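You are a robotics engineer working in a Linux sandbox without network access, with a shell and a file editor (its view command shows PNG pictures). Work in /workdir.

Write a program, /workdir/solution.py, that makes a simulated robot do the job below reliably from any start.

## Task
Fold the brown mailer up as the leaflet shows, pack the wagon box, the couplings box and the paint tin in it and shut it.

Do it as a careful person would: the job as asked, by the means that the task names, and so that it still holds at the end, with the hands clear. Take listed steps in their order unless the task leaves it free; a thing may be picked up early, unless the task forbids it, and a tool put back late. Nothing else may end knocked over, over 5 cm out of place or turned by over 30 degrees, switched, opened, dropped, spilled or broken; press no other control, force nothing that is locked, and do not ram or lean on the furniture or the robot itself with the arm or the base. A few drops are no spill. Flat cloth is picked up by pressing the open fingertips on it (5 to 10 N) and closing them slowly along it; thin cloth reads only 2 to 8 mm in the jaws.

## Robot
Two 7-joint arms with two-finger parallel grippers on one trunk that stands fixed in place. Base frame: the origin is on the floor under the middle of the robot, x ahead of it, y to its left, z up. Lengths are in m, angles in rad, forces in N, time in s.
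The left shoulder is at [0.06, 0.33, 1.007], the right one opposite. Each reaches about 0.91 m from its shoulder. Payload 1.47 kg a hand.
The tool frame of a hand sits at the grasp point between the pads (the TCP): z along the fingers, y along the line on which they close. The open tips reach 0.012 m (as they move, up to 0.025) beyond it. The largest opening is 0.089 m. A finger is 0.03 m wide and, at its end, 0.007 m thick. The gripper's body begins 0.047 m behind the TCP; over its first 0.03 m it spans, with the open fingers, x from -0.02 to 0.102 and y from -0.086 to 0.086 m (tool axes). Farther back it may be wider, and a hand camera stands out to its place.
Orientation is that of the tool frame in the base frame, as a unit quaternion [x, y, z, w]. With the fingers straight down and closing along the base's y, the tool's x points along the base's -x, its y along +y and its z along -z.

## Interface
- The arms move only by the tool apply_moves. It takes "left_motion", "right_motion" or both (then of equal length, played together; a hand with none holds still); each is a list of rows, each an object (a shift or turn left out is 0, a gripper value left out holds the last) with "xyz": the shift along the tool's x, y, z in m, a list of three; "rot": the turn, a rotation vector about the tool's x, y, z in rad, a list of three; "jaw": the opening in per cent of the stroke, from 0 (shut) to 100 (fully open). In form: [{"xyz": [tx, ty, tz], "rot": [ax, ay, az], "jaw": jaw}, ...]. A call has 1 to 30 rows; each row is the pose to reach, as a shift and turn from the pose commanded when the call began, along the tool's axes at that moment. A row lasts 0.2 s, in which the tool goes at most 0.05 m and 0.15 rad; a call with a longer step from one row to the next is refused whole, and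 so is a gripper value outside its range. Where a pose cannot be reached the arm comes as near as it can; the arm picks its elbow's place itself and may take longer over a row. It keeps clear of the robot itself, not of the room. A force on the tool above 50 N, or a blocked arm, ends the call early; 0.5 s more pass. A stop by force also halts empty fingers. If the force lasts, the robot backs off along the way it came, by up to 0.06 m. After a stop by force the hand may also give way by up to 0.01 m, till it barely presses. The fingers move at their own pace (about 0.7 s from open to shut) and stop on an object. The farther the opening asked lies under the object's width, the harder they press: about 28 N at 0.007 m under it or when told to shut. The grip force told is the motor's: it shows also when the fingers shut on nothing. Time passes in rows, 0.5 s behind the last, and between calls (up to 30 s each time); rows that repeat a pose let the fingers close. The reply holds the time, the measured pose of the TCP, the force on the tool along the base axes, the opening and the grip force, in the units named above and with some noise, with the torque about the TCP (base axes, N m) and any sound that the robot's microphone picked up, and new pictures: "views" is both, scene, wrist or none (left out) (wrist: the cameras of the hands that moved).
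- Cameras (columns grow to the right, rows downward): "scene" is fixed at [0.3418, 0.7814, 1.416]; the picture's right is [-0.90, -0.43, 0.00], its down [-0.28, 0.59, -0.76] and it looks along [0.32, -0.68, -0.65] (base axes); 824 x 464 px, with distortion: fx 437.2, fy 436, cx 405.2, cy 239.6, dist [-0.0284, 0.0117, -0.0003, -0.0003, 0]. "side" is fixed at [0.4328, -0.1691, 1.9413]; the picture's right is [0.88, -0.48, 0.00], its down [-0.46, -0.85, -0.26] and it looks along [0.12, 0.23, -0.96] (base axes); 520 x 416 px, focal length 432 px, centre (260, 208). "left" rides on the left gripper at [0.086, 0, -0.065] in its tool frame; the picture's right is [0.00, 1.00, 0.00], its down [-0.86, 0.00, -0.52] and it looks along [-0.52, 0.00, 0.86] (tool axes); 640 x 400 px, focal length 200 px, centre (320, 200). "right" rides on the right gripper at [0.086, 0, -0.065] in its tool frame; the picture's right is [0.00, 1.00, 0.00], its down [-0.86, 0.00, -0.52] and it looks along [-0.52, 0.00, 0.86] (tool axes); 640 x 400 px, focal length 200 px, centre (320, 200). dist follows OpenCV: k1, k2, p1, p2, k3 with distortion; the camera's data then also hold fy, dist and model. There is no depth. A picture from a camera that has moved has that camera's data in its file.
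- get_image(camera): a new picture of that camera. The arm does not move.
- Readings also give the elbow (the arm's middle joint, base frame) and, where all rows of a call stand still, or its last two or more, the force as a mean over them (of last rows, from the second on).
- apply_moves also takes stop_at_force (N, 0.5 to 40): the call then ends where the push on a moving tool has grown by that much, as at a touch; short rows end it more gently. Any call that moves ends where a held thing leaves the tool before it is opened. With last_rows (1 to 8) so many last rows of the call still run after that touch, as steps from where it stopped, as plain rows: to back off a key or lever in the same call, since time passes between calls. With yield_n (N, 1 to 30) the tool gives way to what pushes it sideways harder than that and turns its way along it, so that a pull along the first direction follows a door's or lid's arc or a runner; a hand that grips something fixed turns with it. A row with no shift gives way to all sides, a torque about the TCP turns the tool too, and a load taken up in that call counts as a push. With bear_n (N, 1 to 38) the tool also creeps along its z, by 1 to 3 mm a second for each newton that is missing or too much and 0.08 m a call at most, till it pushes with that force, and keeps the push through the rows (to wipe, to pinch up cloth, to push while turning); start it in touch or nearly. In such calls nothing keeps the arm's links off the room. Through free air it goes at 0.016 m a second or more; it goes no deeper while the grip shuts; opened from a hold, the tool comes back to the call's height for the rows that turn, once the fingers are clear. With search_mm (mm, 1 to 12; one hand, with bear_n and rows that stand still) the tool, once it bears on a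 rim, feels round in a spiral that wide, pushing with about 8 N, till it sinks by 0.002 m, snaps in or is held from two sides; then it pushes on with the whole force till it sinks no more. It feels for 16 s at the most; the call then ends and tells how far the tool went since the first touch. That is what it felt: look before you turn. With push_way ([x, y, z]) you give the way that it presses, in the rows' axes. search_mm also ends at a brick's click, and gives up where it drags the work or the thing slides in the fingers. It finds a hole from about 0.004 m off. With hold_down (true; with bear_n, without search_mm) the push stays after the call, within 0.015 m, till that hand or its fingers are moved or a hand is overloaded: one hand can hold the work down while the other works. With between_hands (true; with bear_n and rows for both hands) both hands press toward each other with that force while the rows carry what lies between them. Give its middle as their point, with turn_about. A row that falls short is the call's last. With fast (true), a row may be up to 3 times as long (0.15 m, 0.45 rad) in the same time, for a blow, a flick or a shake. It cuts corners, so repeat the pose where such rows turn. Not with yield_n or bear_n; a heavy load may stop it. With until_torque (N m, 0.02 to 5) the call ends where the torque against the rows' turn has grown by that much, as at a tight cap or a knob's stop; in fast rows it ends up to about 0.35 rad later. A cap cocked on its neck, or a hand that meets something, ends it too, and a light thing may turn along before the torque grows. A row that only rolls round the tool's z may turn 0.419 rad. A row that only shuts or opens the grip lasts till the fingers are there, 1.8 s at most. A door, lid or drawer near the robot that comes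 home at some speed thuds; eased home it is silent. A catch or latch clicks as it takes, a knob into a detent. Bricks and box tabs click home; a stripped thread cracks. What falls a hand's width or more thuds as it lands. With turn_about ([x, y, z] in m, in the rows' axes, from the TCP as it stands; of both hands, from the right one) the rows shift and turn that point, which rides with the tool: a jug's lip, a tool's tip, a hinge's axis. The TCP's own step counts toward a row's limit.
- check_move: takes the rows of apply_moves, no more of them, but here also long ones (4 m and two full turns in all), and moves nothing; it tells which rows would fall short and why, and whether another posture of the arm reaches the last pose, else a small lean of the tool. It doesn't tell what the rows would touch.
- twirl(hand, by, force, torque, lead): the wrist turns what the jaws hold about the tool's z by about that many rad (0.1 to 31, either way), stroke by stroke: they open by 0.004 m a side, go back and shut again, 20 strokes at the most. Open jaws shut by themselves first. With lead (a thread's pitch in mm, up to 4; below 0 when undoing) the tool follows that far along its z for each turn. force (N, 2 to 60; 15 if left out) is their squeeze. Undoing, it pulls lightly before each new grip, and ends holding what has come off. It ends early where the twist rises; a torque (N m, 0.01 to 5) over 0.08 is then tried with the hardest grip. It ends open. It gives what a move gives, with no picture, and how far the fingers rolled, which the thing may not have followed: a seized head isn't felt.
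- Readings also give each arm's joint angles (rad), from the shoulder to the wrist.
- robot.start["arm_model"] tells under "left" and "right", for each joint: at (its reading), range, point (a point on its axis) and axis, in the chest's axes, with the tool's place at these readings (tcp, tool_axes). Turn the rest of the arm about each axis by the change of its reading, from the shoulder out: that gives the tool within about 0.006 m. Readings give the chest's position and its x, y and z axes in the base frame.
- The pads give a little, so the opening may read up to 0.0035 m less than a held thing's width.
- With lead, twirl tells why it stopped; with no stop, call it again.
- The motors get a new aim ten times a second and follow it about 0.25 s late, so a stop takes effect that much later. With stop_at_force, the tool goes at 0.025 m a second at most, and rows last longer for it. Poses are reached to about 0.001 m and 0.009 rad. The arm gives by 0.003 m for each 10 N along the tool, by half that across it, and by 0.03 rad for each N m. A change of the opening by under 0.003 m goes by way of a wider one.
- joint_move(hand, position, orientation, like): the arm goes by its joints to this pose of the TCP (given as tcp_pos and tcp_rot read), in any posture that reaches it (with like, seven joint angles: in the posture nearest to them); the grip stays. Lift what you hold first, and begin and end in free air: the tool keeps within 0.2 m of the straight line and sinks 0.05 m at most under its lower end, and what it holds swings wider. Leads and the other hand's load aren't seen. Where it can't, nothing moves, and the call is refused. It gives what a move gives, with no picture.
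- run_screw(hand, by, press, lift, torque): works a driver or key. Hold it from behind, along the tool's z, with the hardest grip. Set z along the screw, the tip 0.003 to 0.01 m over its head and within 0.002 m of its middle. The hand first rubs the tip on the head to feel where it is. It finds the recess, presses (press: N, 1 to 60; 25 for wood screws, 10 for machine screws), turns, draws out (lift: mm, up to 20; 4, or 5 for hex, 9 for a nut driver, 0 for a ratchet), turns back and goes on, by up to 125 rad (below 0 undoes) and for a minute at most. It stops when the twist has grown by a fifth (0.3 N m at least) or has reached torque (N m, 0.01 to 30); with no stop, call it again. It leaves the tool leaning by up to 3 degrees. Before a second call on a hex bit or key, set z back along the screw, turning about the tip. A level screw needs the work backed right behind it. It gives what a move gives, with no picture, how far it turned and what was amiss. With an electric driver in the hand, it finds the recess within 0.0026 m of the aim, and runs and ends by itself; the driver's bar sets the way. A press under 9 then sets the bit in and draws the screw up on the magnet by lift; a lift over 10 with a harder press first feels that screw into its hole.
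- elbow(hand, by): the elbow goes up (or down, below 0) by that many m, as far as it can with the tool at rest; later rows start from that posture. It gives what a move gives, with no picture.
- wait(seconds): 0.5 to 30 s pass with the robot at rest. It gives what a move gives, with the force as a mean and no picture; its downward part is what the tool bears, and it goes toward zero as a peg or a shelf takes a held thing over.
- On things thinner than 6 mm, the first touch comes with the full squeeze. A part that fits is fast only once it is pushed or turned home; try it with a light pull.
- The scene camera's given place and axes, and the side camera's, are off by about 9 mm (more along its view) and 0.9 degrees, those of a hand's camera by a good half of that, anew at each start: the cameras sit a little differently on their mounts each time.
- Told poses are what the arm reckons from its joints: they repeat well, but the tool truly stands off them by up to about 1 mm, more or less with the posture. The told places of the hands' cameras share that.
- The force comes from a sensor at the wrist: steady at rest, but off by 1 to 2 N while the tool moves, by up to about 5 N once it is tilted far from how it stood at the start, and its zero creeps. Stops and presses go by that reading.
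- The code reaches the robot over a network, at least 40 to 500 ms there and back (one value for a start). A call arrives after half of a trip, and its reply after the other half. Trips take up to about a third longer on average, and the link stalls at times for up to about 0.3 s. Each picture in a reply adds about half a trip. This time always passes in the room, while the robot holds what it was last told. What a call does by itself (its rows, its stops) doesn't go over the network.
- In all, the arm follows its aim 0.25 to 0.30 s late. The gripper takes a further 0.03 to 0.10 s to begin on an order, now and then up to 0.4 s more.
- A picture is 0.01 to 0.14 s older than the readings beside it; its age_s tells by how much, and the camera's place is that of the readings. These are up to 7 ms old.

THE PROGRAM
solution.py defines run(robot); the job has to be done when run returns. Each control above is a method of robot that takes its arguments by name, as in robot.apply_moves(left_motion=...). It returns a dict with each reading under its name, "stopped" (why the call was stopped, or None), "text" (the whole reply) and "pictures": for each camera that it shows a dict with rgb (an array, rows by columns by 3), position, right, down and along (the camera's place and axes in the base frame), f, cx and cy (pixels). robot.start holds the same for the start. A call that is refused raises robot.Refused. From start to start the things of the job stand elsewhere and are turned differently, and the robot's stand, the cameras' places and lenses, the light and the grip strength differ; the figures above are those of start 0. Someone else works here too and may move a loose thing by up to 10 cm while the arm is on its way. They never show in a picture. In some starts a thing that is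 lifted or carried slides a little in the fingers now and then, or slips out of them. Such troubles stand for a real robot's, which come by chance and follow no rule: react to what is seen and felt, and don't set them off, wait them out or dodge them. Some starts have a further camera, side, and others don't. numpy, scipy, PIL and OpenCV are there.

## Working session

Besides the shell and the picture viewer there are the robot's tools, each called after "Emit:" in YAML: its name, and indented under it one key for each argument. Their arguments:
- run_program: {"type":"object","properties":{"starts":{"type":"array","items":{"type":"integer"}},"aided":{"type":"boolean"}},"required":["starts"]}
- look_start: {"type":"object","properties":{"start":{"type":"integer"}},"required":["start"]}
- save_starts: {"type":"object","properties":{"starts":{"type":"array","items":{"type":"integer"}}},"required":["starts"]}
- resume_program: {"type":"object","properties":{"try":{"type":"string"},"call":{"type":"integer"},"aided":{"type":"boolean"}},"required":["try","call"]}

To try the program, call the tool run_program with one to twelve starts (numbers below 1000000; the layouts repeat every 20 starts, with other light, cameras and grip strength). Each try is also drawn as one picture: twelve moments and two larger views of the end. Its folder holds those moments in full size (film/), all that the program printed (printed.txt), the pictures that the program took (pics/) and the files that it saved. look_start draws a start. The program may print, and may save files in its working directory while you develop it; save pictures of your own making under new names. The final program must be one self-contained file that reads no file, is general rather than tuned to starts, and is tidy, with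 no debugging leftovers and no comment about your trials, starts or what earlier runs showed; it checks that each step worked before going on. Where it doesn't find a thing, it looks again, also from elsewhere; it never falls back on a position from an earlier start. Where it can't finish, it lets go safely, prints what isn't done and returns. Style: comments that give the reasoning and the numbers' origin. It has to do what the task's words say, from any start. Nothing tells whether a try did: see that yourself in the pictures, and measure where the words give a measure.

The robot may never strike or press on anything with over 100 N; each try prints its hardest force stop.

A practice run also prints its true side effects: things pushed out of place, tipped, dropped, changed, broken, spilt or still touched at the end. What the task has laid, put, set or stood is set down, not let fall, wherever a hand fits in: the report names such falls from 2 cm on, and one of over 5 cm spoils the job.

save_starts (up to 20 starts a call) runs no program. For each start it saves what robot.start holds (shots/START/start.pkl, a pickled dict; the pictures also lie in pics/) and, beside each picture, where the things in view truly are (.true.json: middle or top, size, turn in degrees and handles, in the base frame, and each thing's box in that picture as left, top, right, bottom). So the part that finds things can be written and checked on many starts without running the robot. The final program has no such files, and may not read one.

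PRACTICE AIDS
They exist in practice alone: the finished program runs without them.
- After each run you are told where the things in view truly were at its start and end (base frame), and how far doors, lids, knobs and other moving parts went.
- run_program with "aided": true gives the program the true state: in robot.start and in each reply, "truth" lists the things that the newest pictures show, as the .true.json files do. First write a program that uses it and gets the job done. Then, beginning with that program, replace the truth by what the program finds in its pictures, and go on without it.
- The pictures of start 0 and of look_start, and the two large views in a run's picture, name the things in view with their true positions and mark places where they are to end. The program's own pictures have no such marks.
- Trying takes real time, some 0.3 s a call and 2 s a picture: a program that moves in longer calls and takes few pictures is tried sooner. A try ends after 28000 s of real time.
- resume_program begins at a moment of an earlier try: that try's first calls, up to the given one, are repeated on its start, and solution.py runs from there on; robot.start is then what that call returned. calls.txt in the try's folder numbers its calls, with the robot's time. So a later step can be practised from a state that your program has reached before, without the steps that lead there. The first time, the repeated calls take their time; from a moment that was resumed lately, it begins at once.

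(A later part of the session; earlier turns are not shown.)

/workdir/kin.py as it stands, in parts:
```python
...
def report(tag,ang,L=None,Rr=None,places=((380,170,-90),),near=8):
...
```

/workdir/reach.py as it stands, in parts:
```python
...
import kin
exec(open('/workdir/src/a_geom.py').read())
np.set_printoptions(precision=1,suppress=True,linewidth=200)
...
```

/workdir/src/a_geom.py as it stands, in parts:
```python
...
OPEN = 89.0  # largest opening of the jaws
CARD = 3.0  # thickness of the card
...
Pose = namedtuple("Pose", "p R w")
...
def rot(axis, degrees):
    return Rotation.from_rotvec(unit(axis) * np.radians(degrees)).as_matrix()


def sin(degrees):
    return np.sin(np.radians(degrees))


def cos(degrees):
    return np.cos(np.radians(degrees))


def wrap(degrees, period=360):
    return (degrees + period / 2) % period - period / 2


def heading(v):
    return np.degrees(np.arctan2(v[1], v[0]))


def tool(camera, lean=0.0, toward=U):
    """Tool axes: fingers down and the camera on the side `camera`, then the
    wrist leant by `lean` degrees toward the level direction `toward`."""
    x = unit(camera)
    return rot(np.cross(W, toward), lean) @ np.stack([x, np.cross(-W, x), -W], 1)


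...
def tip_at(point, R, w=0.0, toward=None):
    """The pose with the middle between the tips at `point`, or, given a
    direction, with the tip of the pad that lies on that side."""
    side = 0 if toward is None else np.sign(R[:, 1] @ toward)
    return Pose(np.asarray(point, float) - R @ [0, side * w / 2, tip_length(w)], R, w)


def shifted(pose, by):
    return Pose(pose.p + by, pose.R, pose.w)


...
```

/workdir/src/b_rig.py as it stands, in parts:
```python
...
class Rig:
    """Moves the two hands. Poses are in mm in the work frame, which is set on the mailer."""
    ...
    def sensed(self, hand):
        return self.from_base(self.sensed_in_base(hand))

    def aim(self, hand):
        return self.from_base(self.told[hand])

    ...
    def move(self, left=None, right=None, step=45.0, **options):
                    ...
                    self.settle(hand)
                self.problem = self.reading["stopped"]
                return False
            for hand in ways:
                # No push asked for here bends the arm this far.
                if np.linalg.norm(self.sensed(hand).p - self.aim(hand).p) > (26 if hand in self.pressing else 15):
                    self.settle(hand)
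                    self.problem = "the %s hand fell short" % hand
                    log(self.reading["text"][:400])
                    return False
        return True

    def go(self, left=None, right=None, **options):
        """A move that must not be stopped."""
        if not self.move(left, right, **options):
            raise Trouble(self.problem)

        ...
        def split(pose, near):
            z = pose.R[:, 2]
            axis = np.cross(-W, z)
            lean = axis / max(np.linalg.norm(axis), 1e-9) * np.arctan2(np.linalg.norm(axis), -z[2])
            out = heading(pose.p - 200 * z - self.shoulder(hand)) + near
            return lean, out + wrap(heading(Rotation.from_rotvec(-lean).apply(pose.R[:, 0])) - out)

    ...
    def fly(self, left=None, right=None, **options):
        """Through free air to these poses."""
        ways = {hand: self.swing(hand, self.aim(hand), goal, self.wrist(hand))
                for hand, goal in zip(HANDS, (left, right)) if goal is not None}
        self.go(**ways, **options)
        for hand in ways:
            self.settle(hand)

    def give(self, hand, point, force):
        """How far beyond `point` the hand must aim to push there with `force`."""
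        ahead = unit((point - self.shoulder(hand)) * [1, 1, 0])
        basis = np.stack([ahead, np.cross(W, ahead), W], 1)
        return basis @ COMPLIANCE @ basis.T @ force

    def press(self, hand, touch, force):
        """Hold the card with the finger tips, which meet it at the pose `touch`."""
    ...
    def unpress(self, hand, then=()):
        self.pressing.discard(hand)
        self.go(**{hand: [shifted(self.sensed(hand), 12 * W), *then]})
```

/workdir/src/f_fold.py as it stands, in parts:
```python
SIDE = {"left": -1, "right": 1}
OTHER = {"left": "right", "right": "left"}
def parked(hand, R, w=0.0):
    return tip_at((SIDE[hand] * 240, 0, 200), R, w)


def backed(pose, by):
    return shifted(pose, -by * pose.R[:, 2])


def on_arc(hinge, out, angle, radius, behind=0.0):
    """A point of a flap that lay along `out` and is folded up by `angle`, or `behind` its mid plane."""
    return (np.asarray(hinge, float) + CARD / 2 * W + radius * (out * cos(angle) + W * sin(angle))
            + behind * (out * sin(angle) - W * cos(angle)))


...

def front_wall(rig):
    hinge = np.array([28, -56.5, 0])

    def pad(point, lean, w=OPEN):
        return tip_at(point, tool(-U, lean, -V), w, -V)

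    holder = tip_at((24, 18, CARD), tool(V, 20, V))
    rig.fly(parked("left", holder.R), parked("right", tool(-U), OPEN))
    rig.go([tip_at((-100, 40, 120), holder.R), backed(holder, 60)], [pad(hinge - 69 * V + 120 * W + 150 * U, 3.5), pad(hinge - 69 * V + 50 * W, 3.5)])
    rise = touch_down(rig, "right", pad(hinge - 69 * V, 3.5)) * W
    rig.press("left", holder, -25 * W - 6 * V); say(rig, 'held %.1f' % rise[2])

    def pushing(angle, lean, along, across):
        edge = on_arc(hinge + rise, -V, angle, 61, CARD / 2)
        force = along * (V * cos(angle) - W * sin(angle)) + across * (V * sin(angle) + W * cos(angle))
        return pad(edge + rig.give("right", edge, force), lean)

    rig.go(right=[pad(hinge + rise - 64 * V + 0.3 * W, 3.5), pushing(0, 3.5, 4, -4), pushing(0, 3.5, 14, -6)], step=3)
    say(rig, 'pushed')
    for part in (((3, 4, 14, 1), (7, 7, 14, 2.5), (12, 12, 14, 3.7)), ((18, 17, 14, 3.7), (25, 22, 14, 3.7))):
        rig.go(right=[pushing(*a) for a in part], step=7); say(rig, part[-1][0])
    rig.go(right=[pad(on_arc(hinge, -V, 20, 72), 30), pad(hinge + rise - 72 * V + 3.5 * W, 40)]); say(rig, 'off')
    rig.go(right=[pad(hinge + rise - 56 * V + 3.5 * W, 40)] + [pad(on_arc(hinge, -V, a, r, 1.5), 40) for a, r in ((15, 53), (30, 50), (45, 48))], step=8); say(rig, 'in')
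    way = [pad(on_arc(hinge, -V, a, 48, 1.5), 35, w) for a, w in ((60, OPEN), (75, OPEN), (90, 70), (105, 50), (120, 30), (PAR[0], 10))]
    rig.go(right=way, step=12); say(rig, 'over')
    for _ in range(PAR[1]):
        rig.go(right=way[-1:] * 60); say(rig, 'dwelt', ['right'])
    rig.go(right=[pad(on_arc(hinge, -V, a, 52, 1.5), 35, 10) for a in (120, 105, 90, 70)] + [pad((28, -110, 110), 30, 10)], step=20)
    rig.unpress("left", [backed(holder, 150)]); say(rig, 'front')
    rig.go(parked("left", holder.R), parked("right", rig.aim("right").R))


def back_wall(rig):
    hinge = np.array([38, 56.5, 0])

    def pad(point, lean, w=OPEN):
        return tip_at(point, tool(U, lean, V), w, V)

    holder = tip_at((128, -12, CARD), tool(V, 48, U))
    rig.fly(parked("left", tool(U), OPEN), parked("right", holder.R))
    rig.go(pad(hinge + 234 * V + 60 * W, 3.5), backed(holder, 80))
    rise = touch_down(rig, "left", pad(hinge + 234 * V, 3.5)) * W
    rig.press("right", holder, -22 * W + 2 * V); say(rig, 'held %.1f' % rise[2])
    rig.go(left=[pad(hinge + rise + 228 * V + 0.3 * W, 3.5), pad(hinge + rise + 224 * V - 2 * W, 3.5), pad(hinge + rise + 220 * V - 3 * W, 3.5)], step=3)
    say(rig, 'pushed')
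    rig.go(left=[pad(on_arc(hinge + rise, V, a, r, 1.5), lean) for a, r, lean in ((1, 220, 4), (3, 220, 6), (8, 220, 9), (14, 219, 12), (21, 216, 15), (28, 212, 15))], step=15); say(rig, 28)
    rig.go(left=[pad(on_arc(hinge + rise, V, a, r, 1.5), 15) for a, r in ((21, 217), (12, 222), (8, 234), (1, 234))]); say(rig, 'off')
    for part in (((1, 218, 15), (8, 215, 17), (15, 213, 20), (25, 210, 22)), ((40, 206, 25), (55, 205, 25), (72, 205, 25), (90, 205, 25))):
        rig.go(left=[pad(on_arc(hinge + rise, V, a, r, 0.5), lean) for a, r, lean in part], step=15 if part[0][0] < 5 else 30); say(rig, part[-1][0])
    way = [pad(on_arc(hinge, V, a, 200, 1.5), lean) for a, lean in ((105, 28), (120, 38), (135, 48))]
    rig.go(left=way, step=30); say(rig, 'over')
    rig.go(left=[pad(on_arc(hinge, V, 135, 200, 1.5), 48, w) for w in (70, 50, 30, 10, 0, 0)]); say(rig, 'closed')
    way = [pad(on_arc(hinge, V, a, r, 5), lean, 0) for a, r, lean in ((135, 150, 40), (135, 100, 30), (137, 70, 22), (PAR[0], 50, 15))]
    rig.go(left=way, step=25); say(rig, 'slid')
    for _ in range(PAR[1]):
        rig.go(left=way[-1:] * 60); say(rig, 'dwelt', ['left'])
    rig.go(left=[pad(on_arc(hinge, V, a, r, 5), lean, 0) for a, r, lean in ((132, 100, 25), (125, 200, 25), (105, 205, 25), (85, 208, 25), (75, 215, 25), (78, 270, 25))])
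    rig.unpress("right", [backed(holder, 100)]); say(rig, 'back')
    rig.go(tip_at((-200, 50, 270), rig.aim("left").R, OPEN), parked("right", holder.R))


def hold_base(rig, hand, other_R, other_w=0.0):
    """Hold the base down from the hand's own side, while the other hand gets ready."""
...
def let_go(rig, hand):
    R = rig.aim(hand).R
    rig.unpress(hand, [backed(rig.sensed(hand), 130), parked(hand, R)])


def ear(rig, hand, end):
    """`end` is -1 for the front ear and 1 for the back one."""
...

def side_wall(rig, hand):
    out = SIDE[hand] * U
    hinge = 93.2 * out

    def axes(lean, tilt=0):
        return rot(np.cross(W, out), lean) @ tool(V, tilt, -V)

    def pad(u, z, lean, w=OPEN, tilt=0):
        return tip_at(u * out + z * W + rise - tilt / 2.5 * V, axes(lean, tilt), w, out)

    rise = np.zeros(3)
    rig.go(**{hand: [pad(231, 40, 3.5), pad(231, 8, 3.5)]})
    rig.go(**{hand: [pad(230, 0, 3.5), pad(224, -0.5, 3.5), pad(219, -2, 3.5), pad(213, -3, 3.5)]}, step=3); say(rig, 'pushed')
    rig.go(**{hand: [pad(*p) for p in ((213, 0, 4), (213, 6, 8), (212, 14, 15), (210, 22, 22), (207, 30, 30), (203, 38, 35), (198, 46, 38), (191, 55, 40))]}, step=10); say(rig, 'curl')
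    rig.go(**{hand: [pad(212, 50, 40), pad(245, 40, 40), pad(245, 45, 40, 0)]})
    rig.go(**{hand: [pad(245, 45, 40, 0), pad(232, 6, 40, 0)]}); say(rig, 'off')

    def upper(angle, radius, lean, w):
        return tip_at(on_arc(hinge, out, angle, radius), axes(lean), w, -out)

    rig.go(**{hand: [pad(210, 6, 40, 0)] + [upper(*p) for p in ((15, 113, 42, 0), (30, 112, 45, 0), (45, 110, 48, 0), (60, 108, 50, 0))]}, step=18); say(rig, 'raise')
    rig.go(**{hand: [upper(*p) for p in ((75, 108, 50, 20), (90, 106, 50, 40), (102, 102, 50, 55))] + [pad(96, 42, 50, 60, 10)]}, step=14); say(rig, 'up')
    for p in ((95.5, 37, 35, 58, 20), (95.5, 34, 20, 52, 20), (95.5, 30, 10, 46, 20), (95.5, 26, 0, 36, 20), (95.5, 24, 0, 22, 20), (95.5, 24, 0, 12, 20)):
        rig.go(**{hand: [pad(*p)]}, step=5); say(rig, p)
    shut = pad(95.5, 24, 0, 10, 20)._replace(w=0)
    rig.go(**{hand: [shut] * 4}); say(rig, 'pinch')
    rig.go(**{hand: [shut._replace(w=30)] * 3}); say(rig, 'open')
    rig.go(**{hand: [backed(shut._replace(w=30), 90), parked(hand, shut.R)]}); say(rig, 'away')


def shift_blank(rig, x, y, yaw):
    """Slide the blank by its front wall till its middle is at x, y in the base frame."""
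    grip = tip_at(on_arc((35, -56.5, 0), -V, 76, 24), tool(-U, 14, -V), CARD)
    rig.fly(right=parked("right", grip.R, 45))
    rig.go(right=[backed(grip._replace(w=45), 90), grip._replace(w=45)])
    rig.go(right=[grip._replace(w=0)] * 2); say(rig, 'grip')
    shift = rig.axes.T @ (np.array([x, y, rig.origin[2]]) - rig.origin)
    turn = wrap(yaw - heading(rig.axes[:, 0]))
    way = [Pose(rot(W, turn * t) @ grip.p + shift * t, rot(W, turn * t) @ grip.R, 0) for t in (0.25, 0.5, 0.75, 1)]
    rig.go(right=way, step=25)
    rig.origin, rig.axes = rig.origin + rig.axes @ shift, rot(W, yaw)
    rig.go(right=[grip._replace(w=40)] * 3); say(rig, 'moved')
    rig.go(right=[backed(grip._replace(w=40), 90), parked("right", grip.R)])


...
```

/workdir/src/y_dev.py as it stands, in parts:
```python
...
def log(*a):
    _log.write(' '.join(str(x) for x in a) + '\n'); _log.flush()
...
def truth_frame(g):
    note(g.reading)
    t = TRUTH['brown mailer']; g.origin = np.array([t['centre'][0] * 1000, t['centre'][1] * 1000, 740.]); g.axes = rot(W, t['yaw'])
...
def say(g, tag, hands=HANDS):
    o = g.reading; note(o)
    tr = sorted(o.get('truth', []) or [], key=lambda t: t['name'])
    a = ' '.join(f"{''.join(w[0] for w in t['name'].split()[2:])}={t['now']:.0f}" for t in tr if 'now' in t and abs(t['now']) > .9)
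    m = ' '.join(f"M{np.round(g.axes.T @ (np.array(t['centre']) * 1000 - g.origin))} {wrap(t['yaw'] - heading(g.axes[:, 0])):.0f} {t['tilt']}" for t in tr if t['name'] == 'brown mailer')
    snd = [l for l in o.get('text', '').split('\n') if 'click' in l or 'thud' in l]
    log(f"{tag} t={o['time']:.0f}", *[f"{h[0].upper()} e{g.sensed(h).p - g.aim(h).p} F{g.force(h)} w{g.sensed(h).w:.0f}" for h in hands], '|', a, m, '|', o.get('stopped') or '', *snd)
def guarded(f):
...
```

```bash
cd /workdir
python3 - <<'E'
import re
s=open('src/f_fold.py').read()
def cut(name):
    global s
    i=s.index('def '+name+'('); j=s.find('\n\n\ndef ',i)
    s=s[:i]+'@@'+name+'@@'+(s[j:] if j>0 else '\n')
for n in ('front_wall','back_wall','side_wall','shift_blank'): cut(n)
s=s.replace('@@front_wall@@','''def front_wall(rig):
    hinge = np.array([40, -56.5, 0])

    def pad(point, lean, w=OPEN):
        return tip_at(point, tool(-U, lean, -V), w, -V)

    holder = tip_at((38, 8, CARD), tool(-U, 30, -U))
    holder = shifted(holder, 15 * sin(30) * W)
    rig.fly(parked("left", holder.R), parked("right", tool(-U), OPEN))
    rig.go([backed(holder, 150), backed(holder, 25)], [pad(hinge - 69 * V + 120 * W + 150 * U, 3.5), pad(hinge - 69 * V + 8 * W, 3.5)])
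    rig.press("left", holder, -25 * W - 6 * V); say(rig, 'held')

    def pushing(angle, lean, along, across):
        edge = on_arc(hinge, -V, angle, 61, CARD / 2)
        force = along * (V * cos(angle) - W * sin(angle)) + across * (V * sin(angle) + W * cos(angle))
        return pad(edge + rig.give("right", edge, force), lean)

    rig.go(right=[pad(hinge - 68 * V, 3.5), pad(hinge - 64 * V - 0.5 * W, 3.5), pushing(0, 3.5, 4, -4), pushing(0, 3.5, 14, -6)], step=3)
    say(rig, 'pushed')
    for part in (((3, 4, 14, 1), (7, 7, 14, 2.5), (12, 12, 14, 3.7)), ((18, 17, 14, 3.7), (25, 22, 14, 3.7))):
        rig.go(right=[pushing(*a) for a in part], step=7); say(rig, part[-1][0])
    rig.go(right=[pad(on_arc(hinge, -V, 20, 72), 30), pad(hinge - 72 * V + 3.5 * W, 40)]); say(rig, 'off')
    rig.go(right=[pad(hinge - 56 * V + 3.5 * W, 40)] + [pad(on_arc(hinge, -V, a, r, 1.5), 40) for a, r in ((15, 53), (30, 50), (45, 48))], step=8); say(rig, 'in')
    way = [pad(on_arc(hinge, -V, a, 48, 1.5), 38, w) for a, w in ((60, 70), (75, 55), (90, 45), (105, 35), (120, 22), (138, 10))]
    rig.go(right=way + way[-1:] * 10, step=12); say(rig, 'over')
    rig.go(right=[pad(on_arc(hinge, -V, a, 52, 1.5), 35, 10) for a in (120, 105, 90, 70)] + [pad((40, -110, 110), 30, 10)], step=20)
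    rig.unpress("left", [backed(holder, 150)]); say(rig, 'front')
    rig.go(parked("left", holder.R), parked("right", rig.aim("right").R))''')
s=s.replace('@@back_wall@@','''def back_wall(rig, x, y, yaw):
    hinge = np.array([38, 56.5, 0])

    def pad(point, lean, w=OPEN):
        return tip_at(point, tool(U, lean, V), w, V)

    holder = tip_at((128, -12, CARD), tool(V, 48, U))
    rig.fly(parked("left", tool(U), OPEN), parked("right", holder.R))
    rig.go([pad(hinge + 234 * V + 60 * W, 3.5), pad(hinge + 234 * V + 8 * W, 3.5)], [backed(holder, 80), backed(holder, 25)])
    rig.press("right", holder, -22 * W + 2 * V); say(rig, 'held')
    rig.go(left=[pad(hinge + v * V + z * W, 3.5) for v, z in ((233, 0), (228, -0.5), (224, -2), (220, -3))], step=3)
    say(rig, 'pushed')
    rig.go(left=[pad(on_arc(hinge, V, a, r, 1.5), lean) for a, r, lean in ((1, 220, 4), (3, 220, 6), (8, 220, 9), (14, 219, 12), (21, 216, 15), (28, 212, 15))], step=15); say(rig, 28)
    rig.go(left=[pad(on_arc(hinge, V, a, r, 1.5), 15) for a, r in ((21, 217), (12, 222), (8, 234), (1, 234))]); say(rig, 'off')
    for part in (((1, 218, 15), (8, 215, 17), (15, 213, 20), (25, 210, 22)), ((40, 206, 25), (55, 205, 25), (72, 205, 25), (90, 205, 25))):
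        rig.go(left=[pad(on_arc(hinge, V, a, r, 0.5), lean) for a, r, lean in part], step=15 if part[0][0] < 5 else 30); say(rig, part[-1][0])
    way = [pad(on_arc(hinge, V, a, 200, 1.5), lean) for a, lean in ((105, 20), (120, 15), (134, 10), (148, 5))]
    rig.go(left=way + way[-1:] * 10, step=30); say(rig, 'over')
    grip = tip_at(on_arc(hinge, V, 83, 197), tool(U), CARD)
    rig.go(left=[pad(on_arc(hinge, V, a, 200, 1.5), 5) for a in (125, 105, 88)] + [grip._replace(w=OPEN), grip._replace(w=45)] + [grip._replace(w=0)] * 3); say(rig, 'grip')
    rig.unpress("right", [backed(holder, 100), parked("right", holder.R)]); say(rig, 'back')
    shift = rig.axes.T @ (np.array([x, y, rig.origin[2]]) - rig.origin)
    turn = wrap(yaw - heading(rig.axes[:, 0]))
    way = [Pose(rot(W, turn * t) @ grip.p + shift * t, rot(W, turn * t) @ grip.R, 0) for t in (0.25, 0.5, 0.75, 1)]
    rig.go(left=way, step=25)
    rig.origin, rig.axes = rig.origin + rig.axes @ shift, rot(W, yaw)
    rig.go(left=[grip._replace(w=60)] * 3); say(rig, 'moved')
    rig.go(left=[backed(grip._replace(w=60), 45), tip_at((-200, 50, 260), grip.R, 60)])''')
s=s.replace('@@side_wall@@','''def hold_ears(rig, hand):
    """Pull the front and back walls upright by pressing on the chamfers of the ears on the hand's side."""
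    out = SIDE[hand] * U

    def tips(w, z, force=0):
        point = 94 * out + z * W
        return tip_at(point + rig.give(hand, point, -force * W), tool(out), w)

    rig.unpress(hand, [tip_at(50 * out + 80 * W, tool(out, 15, out)), tips(56, 80), tips(56, 69)]); say(rig, 'above')
    rig.pressing.add(hand)
    rig.go(**{hand: [tips(*p) for p in ((56, 66), (55, 63, 2), (51, 62, 6), (46, 61, 10), (41, 59, 12), (36, 58, 14), (31, 56, 16), (26, 54, 18), (21, 53, 20), (17, 52, 24))]}); say(rig, 'ears')


def side_wall(rig, hand, first):
    out = SIDE[hand] * U
    hinge = 93.2 * out

    def axes(lean, tilt=0):
        return rot(np.cross(W, out), lean) @ tool(V, tilt, -V)

    def pad(u, z, lean, w=OPEN, tilt=0):
        return tip_at(u * out + z * W - tilt / 5 * V, axes(lean, tilt), w, out)

    rig.go(**{hand: [pad(231, 40, 3.5), pad(231, 8, 3.5)]})
    rig.go(**{hand: [pad(230, 0, 3.5), pad(224, -0.5, 3.5), pad(219, -2, 3.5), pad(213, -3, 3.5)]}, step=3); say(rig, 'pushed')
    rig.go(**{hand: [pad(*p) for p in ((213, 0, 4), (213, 6, 8), (212, 14, 15), (210, 22, 22), (207, 30, 30), (203, 38, 35), (198, 46, 38), (191, 55, 40), (178, 72, 40), (162, 87, 40))]}, step=10); say(rig, 'curl')
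    rig.go(**{hand: [pad(200, 70, 40), pad(245, 45, 40), pad(245, 45, 40, 0)]})
    rig.go(**{hand: [pad(245, 45, 40, 0), pad(232, 8, 40, 0)]}); say(rig, 'off')

    def upper(angle, radius, lean, w):
        return tip_at(on_arc(hinge, out, angle, radius), axes(lean), w, -out)

    rig.go(**{hand: [pad(210, 10, 40, 0)] + [upper(*p) for p in ((15, 113, 42, 0), (30, 112, 45, 0), (45, 110, 48, 0), (60, 108, 50, 0))]}, step=18); say(rig, 'raise')
    rig.go(**{hand: [upper(*p) for p in ((75, 108, 50, 20), (90, 106, 50, 40), (102, 102, 50, 55))] + [pad(96, 42, 50, 60, 10)]}, step=14); say(rig, 'up')
    rig.go(**{hand: [pad(95.5, 37, 35, 58, 20), pad(95.5, 34, 22, 54, 26)]}, step=5); say(rig, 'corner')
    if first:
        rig.pressing.add(hand)
        hold_ears(rig, OTHER[hand])
    for p in ((95.5, 30, 10, 46, 26), (95.5, 28, 5, 36, 26), (95.5, 26, 0, 24, 26), (95.5, 24, 0, 12, 26)):
        rig.go(**{hand: [pad(*p)]}, step=3); say(rig, p)
    shut = pad(95.5, 24, 0, 10, 26)._replace(w=0)
    rig.go(**{hand: [shut] * 4}); say(rig, 'pinch')
    rig.pressing.discard(hand)
    rig.go(**{hand: [shut._replace(w=30)] * 3}); say(rig, 'open')
    rig.go(**{hand: [backed(shut._replace(w=30), 90), parked(hand, shut.R)]}); say(rig, 'away')''')
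s=s.replace('@@shift_blank@@\n\n\n','')
open('src/f_fold.py','w').write(s)
E
cat > chk.py <<'E'
# dry run of ops against the card model: python3 chk.py
import sys,kin
from kin import report
exec(open('src/a_geom.py').read()); exec(open('src/f_fold.py').read())
P=((440,220,-90),)
h=tip_at((38,8,CARD),tool(-U,30,-U)); h=shifted(h,7.5*W)
hinge=np.array([40,-56.5,0]); pad=lambda p,lean,w=OPEN: tip_at(p,tool(-U,lean,-V),w,-V)
A=dict(bw=76,l=10)
report('push',A,h,pad(hinge-61*V,3.5),P)
report('in',dict(A,fw=6),h,pad(hinge-72*V+3.5*W,40),P)
for a,w in ((45,89),(60,70),(75,55),(90,45),(105,35),(120,22),(138,10)): report(a,dict(A,fw=a),h,pad(on_arc(hinge,-V,a,48,1.5),38,w),P)
A=dict(bw=90,fw=90,l=10,lbe=82,lfe=82,rbe=90,rfe=90,row=90,rwt=90,riw=90)
ax=lambda lean,tilt: rot(np.cross(W,U),lean)@tool(V,tilt,-V)
for z,lean,w in ((34,22,54),(30,10,46),(24,0,10)): report('ears',A,tip_at((-94,0,52),tool(-U),17),tip_at((95.5,-5,z),ax(lean,26),w,U),P)
E
python3 chk.py
```

```text
push
    L: [j7 0.9 j6 0.6 j5 1.0 j4 2.5]
    R: f-/fw 0 [j7 -0.5 j6 0.7 j5 -0.1 j4 1.7]
    hands 0 k-/palm
in
    L: [j7 0.9 j6 0.6 j5 1.0 j4 2.5]
    R: [j7 0.6 j6 0.7 j5 -1.1 j4 1.9]
    hands 29 k-/f+
45
    L: [j7 0.9 j6 0.6 j5 1.0 j4 2.5]
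    R: f-/fw 0 [j7 0.4 j6 0.7 j5 -1.0 j4 1.9]
    hands 7 palm/f+
60
    L: [j7 0.9 j6 0.6 j5 1.0 j4 2.5]
    R: f-/fw 0 [j7 0.4 j6 0.7 j5 -1.0 j4 1.9]
    hands 6 palm/f+
75
    L: [j7 0.9 j6 0.6 j5 1.0 j4 2.5]
    R: f-/fw 0 [j7 0.4 j6 0.7 j5 -1.0 j4 1.9]
    hands 5 palm/f+
90
    L: [j7 0.9 j6 0.6 j5 1.0 j4 2.5]
    R: f-/fw 0 [j7 0.4 j6 0.7 j5 -1.0 j4 1.9]
    hands 5 palm/f+
105
    L: [j7 0.9 j6 0.6 j5 1.0 j4 2.5]
    R: f-/fw 0 [j7 0.3 j6 0.7 j5 -1.0 j4 1.9]
    hands 4 k-/f+
120
    L: k-/fw 0 palm/fw 7 [j7 0.9 j6 0.6 j5 1.0 j4 2.5]
    R: f-/fw 0 [j7 0.4 j6 0.7 j5 -1.0 j4 1.9]
    hands 0 k-/f+
138
    L: f-/fw 4 k-/fw 0 cam/fw 0 cam/lfe 0 [j7 0.9 j6 0.6 j5 1.0 j4 2.5]
    R: f+/fw 0 f-/fw 0 [j7 0.4 j6 0.7 j5 -1.0 j4 1.8]
    hands 1 k-/f+
ears
    L: f+/lbe 0 k+/l 0 k+/tf 0 k+/llw 0 f-/lfe 0 palm/l 0 palm/tf 3 palm/llw 0 body/l 0 body/tf 0 body/llw 3 wrist/tf 4 box/tf 8 [j7 1.6 j6 0.6 j5 0.0 j4 2.6]
    R: f+/rfe 2 f+/rbe 5 f+/row 0 f+/riw 5 cam/l 6 cam/rlw 0 [j7 1.0 j6 -0.1 j5 0.2 j4 2.2]
    hands 76 box/k-
ears
    L: f+/lbe 0 k+/l 0 k+/tf 0 k+/llw 0 f-/lfe 0 palm/l 0 palm/tf 3 palm/llw 0 body/l 0 body/tf 0 body/llw 3 wrist/tf 4 box/tf 8 [j7 1.6 j6 0.6 j5 0.0 j4 2.6]
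    R: f+/rfe 3 f+/rbe 5 f+/row 0 f+/rwt 8 f+/riw 7 k+/row 6 k+/rwt 8 cam/l 0 cam/tf 0 cam/rlw 0 arm/rlw 8 [j7 1.7 j6 0.3 j5 -0.8 j4 2.0]
    hands 76 box/body
ears
    L: f+/lbe 0 k+/l 0 k+/tf 0 k+/llw 0 f-/lfe 0 palm/l 0 palm/tf 3 palm/llw 0 body/l 0 body/tf 0 body/llw 3 wrist/tf 4 box/tf 8 [j7 1.6 j6 0.6 j5 0.0 j4 2.6]
    R: f+/rfe 4 f+/rbe 4 f+/row 1 f+/rwt 2 f+/riw 8 k+/rfe 4 k+/row 1 k+/rwt 2 k+/riw 8 f-/rfe 3 f-/rbe 3 f-/row 6 f-/rwt 1 f-/riw 0 k-/rfe 3 k-/row 6 k-/rwt 1 k-/riw 0 cam/l 0 cam/tf 6 cam/rlw 0 [j7 1.6 j6 0.5 j5 -0.7 j4 2.0]
    hands 76 box/body
```

```bash
cd /workdir && cat > chk.py <<'E'
import sys,kin
from kin import report
exec(open('src/a_geom.py').read()); exec(open('src/f_fold.py').read())
P=((440,220,-90),)
h=tip_at((34,22,CARD),tool(U,30,-U)); h=shifted(h,7.5*W)
hinge=np.array([52,-56.5,0]); pad=lambda p,lean,w=OPEN: tip_at(p,tool(-U,lean,-V),w,-V)
A=dict(bw=76,l=10)
report('push',A,h,pad(hinge-61*V,7,42),P)
report('in',dict(A,fw=6),h,pad(hinge-72*V+3.5*W,40,42),P)
for a,w in ((45,42),(60,42),(75,42),(90,35),(105,28),(120,20),(138,14)): report(a,dict(A,fw=a),h,pad(on_arc(hinge,-V,a,48,1.5),38,w),P)
E
python3 chk.py | tr -d '\n' | sed 's/hands/\nhands/g' | sed 's/  */ /g'
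```

```text
push L: k-/l 6 palm/l 0 body/l 0 [j7 -2.3 j6 0.6 j5 1.0 j4 2.4] R: f+/fw 2 f-/fw 0 [j7 -0.3 j6 0.6 j5 -0.2 j4 1.9] 
hands 33 palm/palmin L: k-/l 6 palm/l 0 body/l 0 [j7 -2.3 j6 0.6 j5 1.0 j4 2.4] R: [j7 0.6 j6 0.7 j5 -1.1 j4 2.0] 
hands 82 palm/k+45 L: k-/l 6 palm/l 0 body/l 0 [j7 -2.3 j6 0.6 j5 1.0 j4 2.4] R: f-/fw 0 [j7 0.5 j6 0.7 j5 -1.0 j4 2.0] 
hands 45 k+/f+60 L: k-/l 6 palm/l 0 body/l 0 [j7 -2.3 j6 0.6 j5 1.0 j4 2.4] R: f-/fw 0 [j7 0.4 j6 0.7 j5 -1.0 j4 2.0] 
hands 36 palm/f+75 L: k-/l 6 palm/l 0 body/l 0 [j7 -2.3 j6 0.6 j5 1.0 j4 2.4] R: f-/fw 0 [j7 0.4 j6 0.7 j5 -1.0 j4 1.9] 
hands 28 palm/f+90 L: k-/l 6 palm/l 0 body/l 0 [j7 -2.3 j6 0.6 j5 1.0 j4 2.4] R: f-/fw 0 [j7 0.4 j6 0.7 j5 -1.0 j4 1.9] 
hands 24 k+/f+105 L: k-/l 6 palm/l 0 body/l 0 [j7 -2.3 j6 0.6 j5 1.0 j4 2.4] R: f-/fw 0 [j7 0.4 j6 0.7 j5 -1.0 j4 1.9] 
hands 20 k+/f+120 L: k-/l 6 palm/l 0 body/l 0 [j7 -2.3 j6 0.6 j5 1.0 j4 2.4] R: f+/fw 7 f-/fw 0 [j7 0.4 j6 0.7 j5 -1.0 j4 1.9] 
hands 18 k+/f+138 L: k+/fw 7 k-/l 6 palm/l 0 body/l 0 [j7 -2.3 j6 0.6 j5 1.0 j4 2.4] R: f+/fw 1 f-/fw 0 [j7 0.4 j6 0.6 j5 -1.0 j4 1.9] 
hands 15 body/cam
```

```bash
cd /workdir && python3 - <<'E'
s=open('src/f_fold.py').read()
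s=s.replace('''    hinge = np.array([40, -56.5, 0])

    def pad(point, lean, w=OPEN):''','''    hinge = np.array([52, -56.5, 0])

    def pad(point, lean, w=42):''')
s=s.replace('tip_at((38, 8, CARD), tool(-U, 30, -U))','tip_at((34, 18, CARD), tool(U, 30, -U))')
i=s.index('def front_wall'); j=s.index('def back_wall')
f=s[i:j].replace(', 3.5)',', 7)').replace('pushing(0, 3.5,','pushing(0, 7,').replace('(3, 4, 14, 1), (7, 7, 14, 2.5), (12, 12, 14, 3.7)','(3, 7, 14, 1), (7, 9, 14, 2.5), (12, 13, 14, 3.7)')
f=f.replace('tool(-U), OPEN))','tool(-U), 42))').replace('((60, 70), (75, 55), (90, 45), (105, 35), (120, 22), (138, 10))','((60, 42), (75, 42), (90, 35), (105, 28), (120, 20), (137, 14))').replace('35, 10)','35, 14)').replace('(40, -110, 110), 30, 10','(52, -110, 110), 30, 14')
s=s[:i]+f+s[j:]
open('src/f_fold.py','w').write(s)
E
cat > exp.py <<'E'
@guarded
def run(g):
    g=Rig(g); truth_frame(g)
    back_wall(g,440,220,-90); say(g,'END'); truth_frame(g)
    front_wall(g); truth_frame(g); say(g,'END')
    hold_base(g,'right',tool(V,50,-U)); truth_frame(g)
    ear(g,'left',1); ear(g,'left',-1); g.go(left=parked('left',g.aim('left').R)); let_go(g,'right'); truth_frame(g); say(g,'END')
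    hold_base(g,'left',tool(V,50,U)); truth_frame(g)
    ear(g,'right',1); ear(g,'right',-1); g.go(right=parked('right',g.aim('right').R)); let_go(g,'left'); truth_frame(g); say(g,'END')
    hold_base(g,'left',tool(V),OPEN); truth_frame(g)
    side_wall(g,'right',True); let_go(g,'left'); truth_frame(g); say(g,'END')
E
./mk
```

```text
built
13:38:11
```

Emit:
run_program:
  starts: [7,12]
  aided: true

```text
start 7: the program ran to its end; ended at 157 s after 61 calls; force stops 0; side effects: mailer is still touched; picture: runs/035_start7/film.png
truly, at the start (base frame, m): brown mailer middle [0.361, 0.179, 0.741], turned -74.0 degrees; wagon box middle [0.565, -0.185, 0.761], turned 157.0 degrees; brown mailer inside top [0.365, 0.18, 0.743], turned -74.0 degrees; couplings box middle [0.592, -0.109, 0.756], turned 146.0 degrees; paint tin middle [0.643, -0.051, 0.761], turned 153.0 degrees; brown mailer back wall middle [0.445, 0.203, 0.741], turned to -0.0 degrees (shut 90.0, open 0.0); brown mailer left back ear middle [0.412, 0.313, 0.741], turned to 0.0 degrees (shut 90.0, open 0.0); brown mailer lid middle [0.527, 0.226, 0.741], turned to -0.0 degrees (shut 90.0, open 0.0); brown mailer left outer wall middle [0.327, 0.298, 0.741], turned to -0.0 degrees (shut 90.0, open 0.0); brown mailer right back ear middle [0.475, 0.092, 0.741], turned to 0.0 degrees (shut 90.0, open 0.0); brown mailer right inner wall middle [0.413, -0.005, 0.741], turned to 0.0 degrees (shut 90.0, open 0.0); brown mailer front wall middle [0.278, 0.155, 0.741], turned to 0.0 degrees (shut 90.0, open 0.0); brown mailer left lid wing middle [0.499, 0.327, 0.741], turned to 0.0 degrees (shut 90.0, open 0.0); brown mailer right outer wall middle [0.395, 0.059, 0.741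], turned to -0.0 degrees (shut 90.0, open 0.0); goods board middle [0.599, -0.118, 0.743], turned 153.0 degrees; brown mailer left wall top middle [0.318, 0.331, 0.741], turned to 0.0 degrees (shut 90.0, open 0.0)
truly, at the end (base frame, m): brown mailer middle [0.438, 0.221, 0.741], turned -90.0 degrees; wagon box middle [0.565, -0.185, 0.761], turned 157.0 degrees; brown mailer inside top [0.442, 0.221, 0.743], turned -90.0 degrees; couplings box middle [0.592, -0.109, 0.756], turned 146.0 degrees; paint tin middle [0.643, -0.051, 0.761], turned 153.0 degrees; brown mailer left front ear middle [0.396, 0.313, 0.777], turned to 84.8 degrees (shut 90.0, open 0.0); brown mailer left back ear middle [0.485, 0.315, 0.778], turned to 80.3 degrees (shut 90.0, open 0.0); brown mailer left outer wall middle [0.439, 0.345, 0.742], turned to 0.0 degrees (shut 90.0, open 0.0); brown mailer front wall middle [0.372, 0.221, 0.77], turned to 70.3 degrees (shut 90.0, open 0.0); brown mailer back wall middle [0.508, 0.221, 0.769], turned to 64.5 degrees (shut 90.0, open 0.0); brown mailer left wall top middle [0.439, 0.379, 0.742], turned to 0.0 degrees (shut 90.0, open 0.0); brown mailer left lid wing middle [0.536, 0.325, 0.85], turned to -0.0 degrees (shut 90.0, open 0.0); brown mailer lid middle [0.536, 0.221, 0.85], turned to 10.2 degrees (shut 90.0, open 0.0); brown mailer left inner wall middle [0.439, 0.412, 0.742], turned to -0.0 degrees (shut 90.0, open 0.0); brown mailer right front ear middle [0.395, 0.127, 0.777], turned to 80.9 degrees (shut 90.0, open 0.0); brown mailer right back ear middle [0.485, 0.126, 0.778], turned to 79.4 degrees (shut 90.0, open 0.0)
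truly, parts that move: brown mailer back wall turns from 90 (shut) to 0 (open) degrees: -0 at the start, -0 to 132.9 on the way, 64.5 at the end; brown mailer left back ear turns from 90 (shut) to 0 (open) degrees: 0 at the start, 0 to 147 on the way, 80.3 at the end; brown mailer lid turns from 90 (shut) to 0 (open) degrees: -0 at the start, -0 to 25.4 on the way, 10.2 at the end; brown mailer left outer wall turns from 90 (shut) to 0 (open) degrees: -0 at the start, -0 to 0.1 on the way, 0 at the end; brown mailer right back ear turns from 90 (shut) to 0 (open) degrees: 0 at the start, 0 to 145.8 on the way, 79.4 at the end; brown mailer right inner wall turns from 90 (shut) to 0 (open) degrees: 0 at the start, 0 to 0 on the way, -0 at the end; brown mailer front wall turns from 90 (shut) to 0 (open) degrees: 0 at the start, 0 to 135.6 on the way, 70.3 at the end; brown mailer left lid wing turns from 90 (shut) to 0 (open) degrees: 0 at the start, 0 to 0 on the way, -0 at the end

start 12: the program ran to its end; ended at 173 s after 72 calls; force stops 0; side effects: mailer right side is still touched; mailer right inner is still touched; mailer left front ear is still touched; picture: runs/035_start12/film.png
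truly, at the start (base frame, m): brown mailer middle [0.374, 0.158, 0.741], turned -105.0 degrees; wagon box middle [0.585, -0.089, 0.761], turned 19.0 degrees; brown mailer inside top [0.378, 0.157, 0.743], turned -105.0 degrees; couplings box middle [0.615, -0.164, 0.756], turned 8.0 degrees; paint tin middle [0.615, -0.242, 0.761], turned 15.0 degrees; brown mailer left lid wing middle [0.569, 0.213, 0.741], turned to 0.0 degrees (shut 90.0, open 0.0); brown mailer tuck flap middle [0.619, 0.091, 0.741], turned to -0.0 degrees (shut 90.0, open 0.0); brown mailer lid middle [0.541, 0.113, 0.741], turned to -0.0 degrees (shut 90.0, open 0.0); mailer leaflet middle [0.859, 0.23, 0.873], turned -96.0 degrees; brown mailer left back ear middle [0.487, 0.246, 0.741], turned to 0.0 degrees (shut 90.0, open 0.0); brown mailer back wall middle [0.458, 0.135, 0.741], turned to -0.0 degrees (shut 90.0, open 0.0); brown mailer left outer wall middle [0.407, 0.278, 0.741], turned to -0.0 degrees (shut 90.0, open 0.0); brown mailer left wall top middle [0.416, 0.31, 0.741], turned to 0.0 degrees (shut 90.0, open 0.0); brown mailer right lid wing middle [0.513, 0.012, 0.741], turned to 0.0 degrees (shut 90.0, open 0.0); brown mailer left inner wall middle [0.425, 0.343, 0.741], turned to 0.0 degrees (shut 90.0, open 0.0); goods board middle [0.604, -0.162, 0.743], turned 15.0 degrees
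truly, at the end (base frame, m): brown mailer middle [0.442, 0.223, 0.741], turned -90.0 degrees; wagon box middle [0.585, -0.089, 0.761], turned 19.0 degrees; brown mailer inside top [0.446, 0.223, 0.743], turned -90.0 degrees; couplings box middle [0.615, -0.164, 0.756], turned 8.0 degrees; paint tin middle [0.615, -0.242, 0.761], turned 15.0 degrees; brown mailer right wall top middle [0.442, 0.142, 0.804], turned to 28.3 degrees (shut 90.0, open 0.0); brown mailer right inner wall middle [0.442, 0.172, 0.795], turned to 76.0 degrees (shut 90.0, open 0.0); brown mailer right outer wall middle [0.442, 0.135, 0.772], turned to 99.6 degrees (shut 90.0, open 0.0); brown mailer right front ear middle [0.395, 0.15, 0.775], turned to 133.3 degrees (shut 90.0, open 0.0); brown mailer left front ear middle [0.4, 0.315, 0.776], turned to 85.9 degrees (shut 90.0, open 0.0); brown mailer left back ear middle [0.487, 0.32, 0.778], turned to 75.7 degrees (shut 90.0, open 0.0); brown mailer right back ear middle [0.49, 0.144, 0.777], turned to 114.5 degrees (shut 90.0, open 0.0); brown mailer left outer wall middle [0.441, 0.347, 0.742], turned to 0.2 degrees (shut 90.0, open 0.0); brown mailer front wall middle [0.377, 0.223, 0.771], turned to 74.1 degrees (shut 90.0, open 0.0); brown mailer left wall top middle [0.44, 0.381, 0.742], turned to -0.1 degrees (shut 90.0, open 0.0); brown mailer left lid wing middle [0.535, 0.328, 0.851], turned to 4.2 degrees (shut 90.0, open 0.0)
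truly, parts that move: brown mailer left lid wing turns from 90 (shut) to 0 (open) degrees: 0 at the start, 0 to 4.2 on the way, 4.2 at the end; brown mailer tuck flap turns from 90 (shut) to 0 (open) degrees: -0 at the start, -0 to 7.8 on the way, 1.4 at the end; brown mailer lid turns from 90 (shut) to 0 (open) degrees: -0 at the start, -0 to 26.3 on the way, 10.1 at the end; brown mailer left back ear turns from 90 (shut) to 0 (open) degrees: 0 at the start, 0 to 142.1 on the way, 75.7 at the end; brown mailer back wall turns from 90 (shut) to 0 (open) degrees: -0 at the start, -0 to 132.8 on the way, 64.8 at the end; brown mailer left outer wall turns from 90 (shut) to 0 (open) degrees: -0 at the start, -0 to 0.4 on the way, 0.2 at the end; brown mailer left wall top turns from 90 (shut) to 0 (open) degrees: 0 at the start, -0.1 to 0 on the way, -0.1 at the end; brown mailer right lid wing turns from 90 (shut) to 0 (open) degrees: 0 at the start, 0 to 3.6 on the way, 3.6 at the end
```

```bash
cd /workdir && cat > lg <<'E'
#!/bin/bash
# lg [run] [start]
cd /workdir; n=$(ls runs | tail -1 | cut -d_ -f1); for d in runs/${1:-$n}_*${2}; do echo $d; grep -v -E '^(left_|right_|time:|r$|l$|$)' $d/log.txt | sed -E 's/; the commanded pose.*//; s/: the force on the tool changed.*//; s/\[ +/[/g; s/  +/ /g; s/ \]/]/g; s/\. / /g; s/\.\]/]/g; s/-0\b([^.])/0\1/g; s/ \| $//'; done; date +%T
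E
python3 - <<'E'
s=open('/workdir/src/y_dev.py').read()
s=s.replace('''f"{h[0].upper()} e{g.sensed(h).p - g.aim(h).p} F{g.force(h)} w{g.sensed(h).w:.0f}" for h in hands]''','''f"{h[0].upper()} e{np.round(g.sensed(h).p - g.aim(h).p).astype(int)} F{np.round(g.force(h)).astype(int)} w{g.sensed(h).w:.0f}" for h in hands if np.linalg.norm(g.force(h)) > 1.5 or np.linalg.norm(g.sensed(h).p - g.aim(h).p) > 2.5]''')
s=s.replace("abs(t['now']) > .9","abs(t['now']) > 2.5")
open('/workdir/src/y_dev.py','w').write(s)
s=open('/workdir/src/b_rig.py').read()
s=s.replace('''log(self.reading["text"][:400])''','''log('SHORT', hand, self.sensed(hand).p, 'for', part[-1][hand].p, self.reading[hand + "_joint angles"], self.reading["text"].split('time:')[0][:300])''')
open('/workdir/src/b_rig.py','w').write(s)
E
./lg 035 7 | cut -c1-200 | sed -n '9,24p;36,50p'; ./lg 035 12 | cut -c1-220 | tail -12
```

```text
grip t=35 L e[0.1 -0.8 0.3] F[2.6 -0.4 0.3] w3 R e[-2 4.1 11.7] F[0.4 -2.3 24] w0 | bw=75 l=11 rwt=1 tf=4 M[-1 -2 2] 1 0
back t=37 L e[-0.5 -0.5 0.4] F[0.5 -0.2 0.7] w3 R e[0 -0.6 -0.5] F[-0.3 0.9 0.1] w0 | bw=75 l=11 rwt=1 tf=4 M[-2 1 2] 0 0
moved t=41 L e[0 -0.4 0.4] F[0.3 -0.1 0.3] w60 R e[0.7 0.1 0.1] F[-0.5 0.4 0.6] w0 | bw=70 l=11 rwt=1 tf=1 M[-1 -1 1] 0 0
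END t=44 L e[1 -0.3 -0.1] F[0 0 0.4] w60 R e[0.7 0.1 0.1] F[-0.4 0.3 0.4] w0 | l=11 rwt=1 tf=1 M[-1 -1 1] 0 0
held t=55 L e[0.8 10.8 14.7] F[0.7 4.9 27.1] w0 R e[-0.6 0.3 0.8] F[0 -0.2 0.4] w42 | bw=70 l=11 rwt=1 M[0 0 1] 0 0
pushed t=58 L e[0.8 10.7 14.7] F[0.3 5.6 26.1] w0 R e[-2.9 -8.6 1.8] F[1.7 -12 5.3] w45 | bw=70 l=11 rwt=1 M[0 0 1] 0 0
12 t=60 L e[0.8 10.8 14.7] F[0.4 6 26] w0 R e[-1.3 -8.9 -2.3] F[0.5 -11.6 -0.7] w44 | bw=70 fw=11 l=11 rwt=1 M[0 0 1] 0 0
25 t=61 L e[0.8 10.8 14.7] F[0.4 5.7 25.9] w0 R e[-1.7 -7.8 -0.6] F[0.5 -10.7 0.2] w44 | bw=70 fw=24 l=11 rwt=1 M[0 0 1] 0 0
off t=64 L e[0.8 10.8 14.7] F[0.5 5.2 26.2] w0 R e[-0.3 0.4 0.5] F[-0.4 0.3 1.3] w42 | bw=70 fw=6 l=11 rwt=1 M[0 0 1] 0 0
in t=66 L e[0.8 10.8 14.7] F[0.4 5 26.7] w0 R e[-0.6 -2.4 -1.8] F[0.9 -4.6 -1] w43 | bw=70 fw=43 l=11 rwt=1 M[0 0 1] 0 0
over t=71 L e[0.7 10.8 14.7] F[0.8 5.4 26.3] w0 R e[-0.8 -1.5 0.9] F[1.1 -3.8 3.6] w14 | bw=70 fw=136 lfe=-2 l=11 rfe=-2 rwt=1 M[0 0 1] 0 0
front t=75 L e[0.6 -1.1 -0.6] F[0.1 -0.4 -0.4] w0 R e[-0.6 1 0] F[0.2 0 -0.1] w14 | bw=70 fw=74 lfe=-1 l=10 rfe=-1 tf=1 M[0 -2 1] 0 0
END t=77 L e[0.9 -0.4 0.1] F[0.4 0.3 -0.1] w0 R e[0.3 -0.2 -0.5] F[0.5 -0.2 0.3] w0 | lfe=-1 rfe=-1 rwt=1 M[0 0 1] 0 0
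ear t=95 L e[-0.1 -0.4 -0.8] F[-0.1 -0.8 0.3] w0 R e[-3.2 3.8 13.7] F[0.7 -0.7 19.7] w0 | bw=65 fw=74 lbe=147 lfe=-1 rfe=-1 rwt=1 M[0 0 1] 0 0
off t=98 L e[0.1 -0.3 -0.5] F[0.1 0 -0.3] w0 R e[-3.2 3.8 13.7] F[1.1 -0.8 19.6] w0 | bw=65 fw=74 l=10 rfe=-1 rwt=1 M[0 0 1] 0 0
ear t=106 L e[-0.2 0 -1] F[-0.4 0.2 0.5] w0 R e[-3.2 3.8 13.7] F[0.7 -0.8 19.9] w0 | bw=65 fw=69 lbe=80 lfe=153 rfe=-1 rwt=1 M[0 0 1] 0 0
END t=139 L e[1 0.8 -0.5] F[0 0.1 0.3] w0 R e[0.8 0.9 0.7] F[0.6 0.3 -0.4] w0 | lbe=76 lfe=87 llw=4 rbe=77 rfe=83 rlw=4 rwt=1 M[0 0 1] 0 0
pushed t=151 L e[-2.1 3.8 8.5] F[-3.5 -1 19.7] w0 R e[6.2 1 2.6] F[9.7 -3 8.1] w89 | bw=66 fw=67 lbe=76 lfe=87 rbe=77 rfe=83 M[0 0 1] 0 0
curl t=156 L e[-2.3 3.9 8.5] F[-3.2 -1.3 20.5] w0 R e[0.1 -0.2 0.4] F[1.6 0.7 -0.5] w89 | bw=66 fw=67 lbe=76 lfe=87 rbe=77 rfe=83 riw=8 rlw=4 row=44 rwt=9 M[0 0 1] 0 0
off t=158 L e[-2.2 3.9 8.5] F[-3.1 -1.4 20.1] w0 R e[0.1 0.3 0.5] F[0.4 0.5 -0.2] w0 | bw=66 fw=67 lbe=76 lfe=87 llw=4 l=10 row=16 M[0 0 1] 0 0
raise t=161 L e[-2.2 3.9 8.5] F[-3.3 -1.5 20.1] w0 R e[0.5 -0.6 0.6] F[1.4 0.4 -0.2] w0 | bw=66 fw=67 lbe=76 lfe=87 rbe=77 riw=6 rlw=4 row=59 rwt=6 M[0 0 1] 0 0
up t=164 L e[-2.1 3.9 8.5] F[-3.5 -1.5 20.2] w0 R e[0 -0.4 1.5] F[1.4 0.5 1.4] w60 | bw=65 fw=66 lbe=76 lfe=87 rbe=110 rfe=112 riw=12 rlw=4 row=98 rwt=31 M[0 0 1] 0 0
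corner t=166 L e[-2.1 3.9 8.5] F[-3.1 -1 19.5] w0 R e[-1.6 0.1 5.7] F[-0.1 1 7.4] w56 | bw=65 fw=66 lbe=76 lfe=87 rbe=118 rfe=120 riw=46 row=101 rwt=49 M[0 0 1] 0 0
above t=168 L e[-0.2 -0.1 0.6] F[-0.2 -0.1 0.2] w56 R e[-1.5 0.1 5.4] F[0.6 0 7.4] w56 | fw=66 lbe=76 lfe=87 llw=4 rbe=118 rfe=120 riw=48 row=101 rwt=49 M[0 0 1] 0 0
ears t=171 L e[0.2 5.6 9.8] F[-0.8 0.1 20.6] w16 R e[-1.1 -0.2 5.5] F[0.5 -0.2 7.7] w56 | fw=75 lbe=76 lfe=86 llw=4 rbe=117 rfe=137 riw=50 row=100 rwt=48 M[0 0 1] 0 0
(95.5, 30, 10, 46, 26) t=172 L e[0.3 5.7 9.7] F[-0.7 0.5 20.4] w16 R e[-6.9 -0.1 19] F[-3.1 -1.1 24.1] w50 | fw=75 lbe=76 lfe=86 llw=4 rbe=117 rfe=137 riw=60 row=100 rwt=41 M[0 0 1] 0 0
TROUBLE the right hand fell short ['side_wall:377', 'go:166']
13:44:21
```

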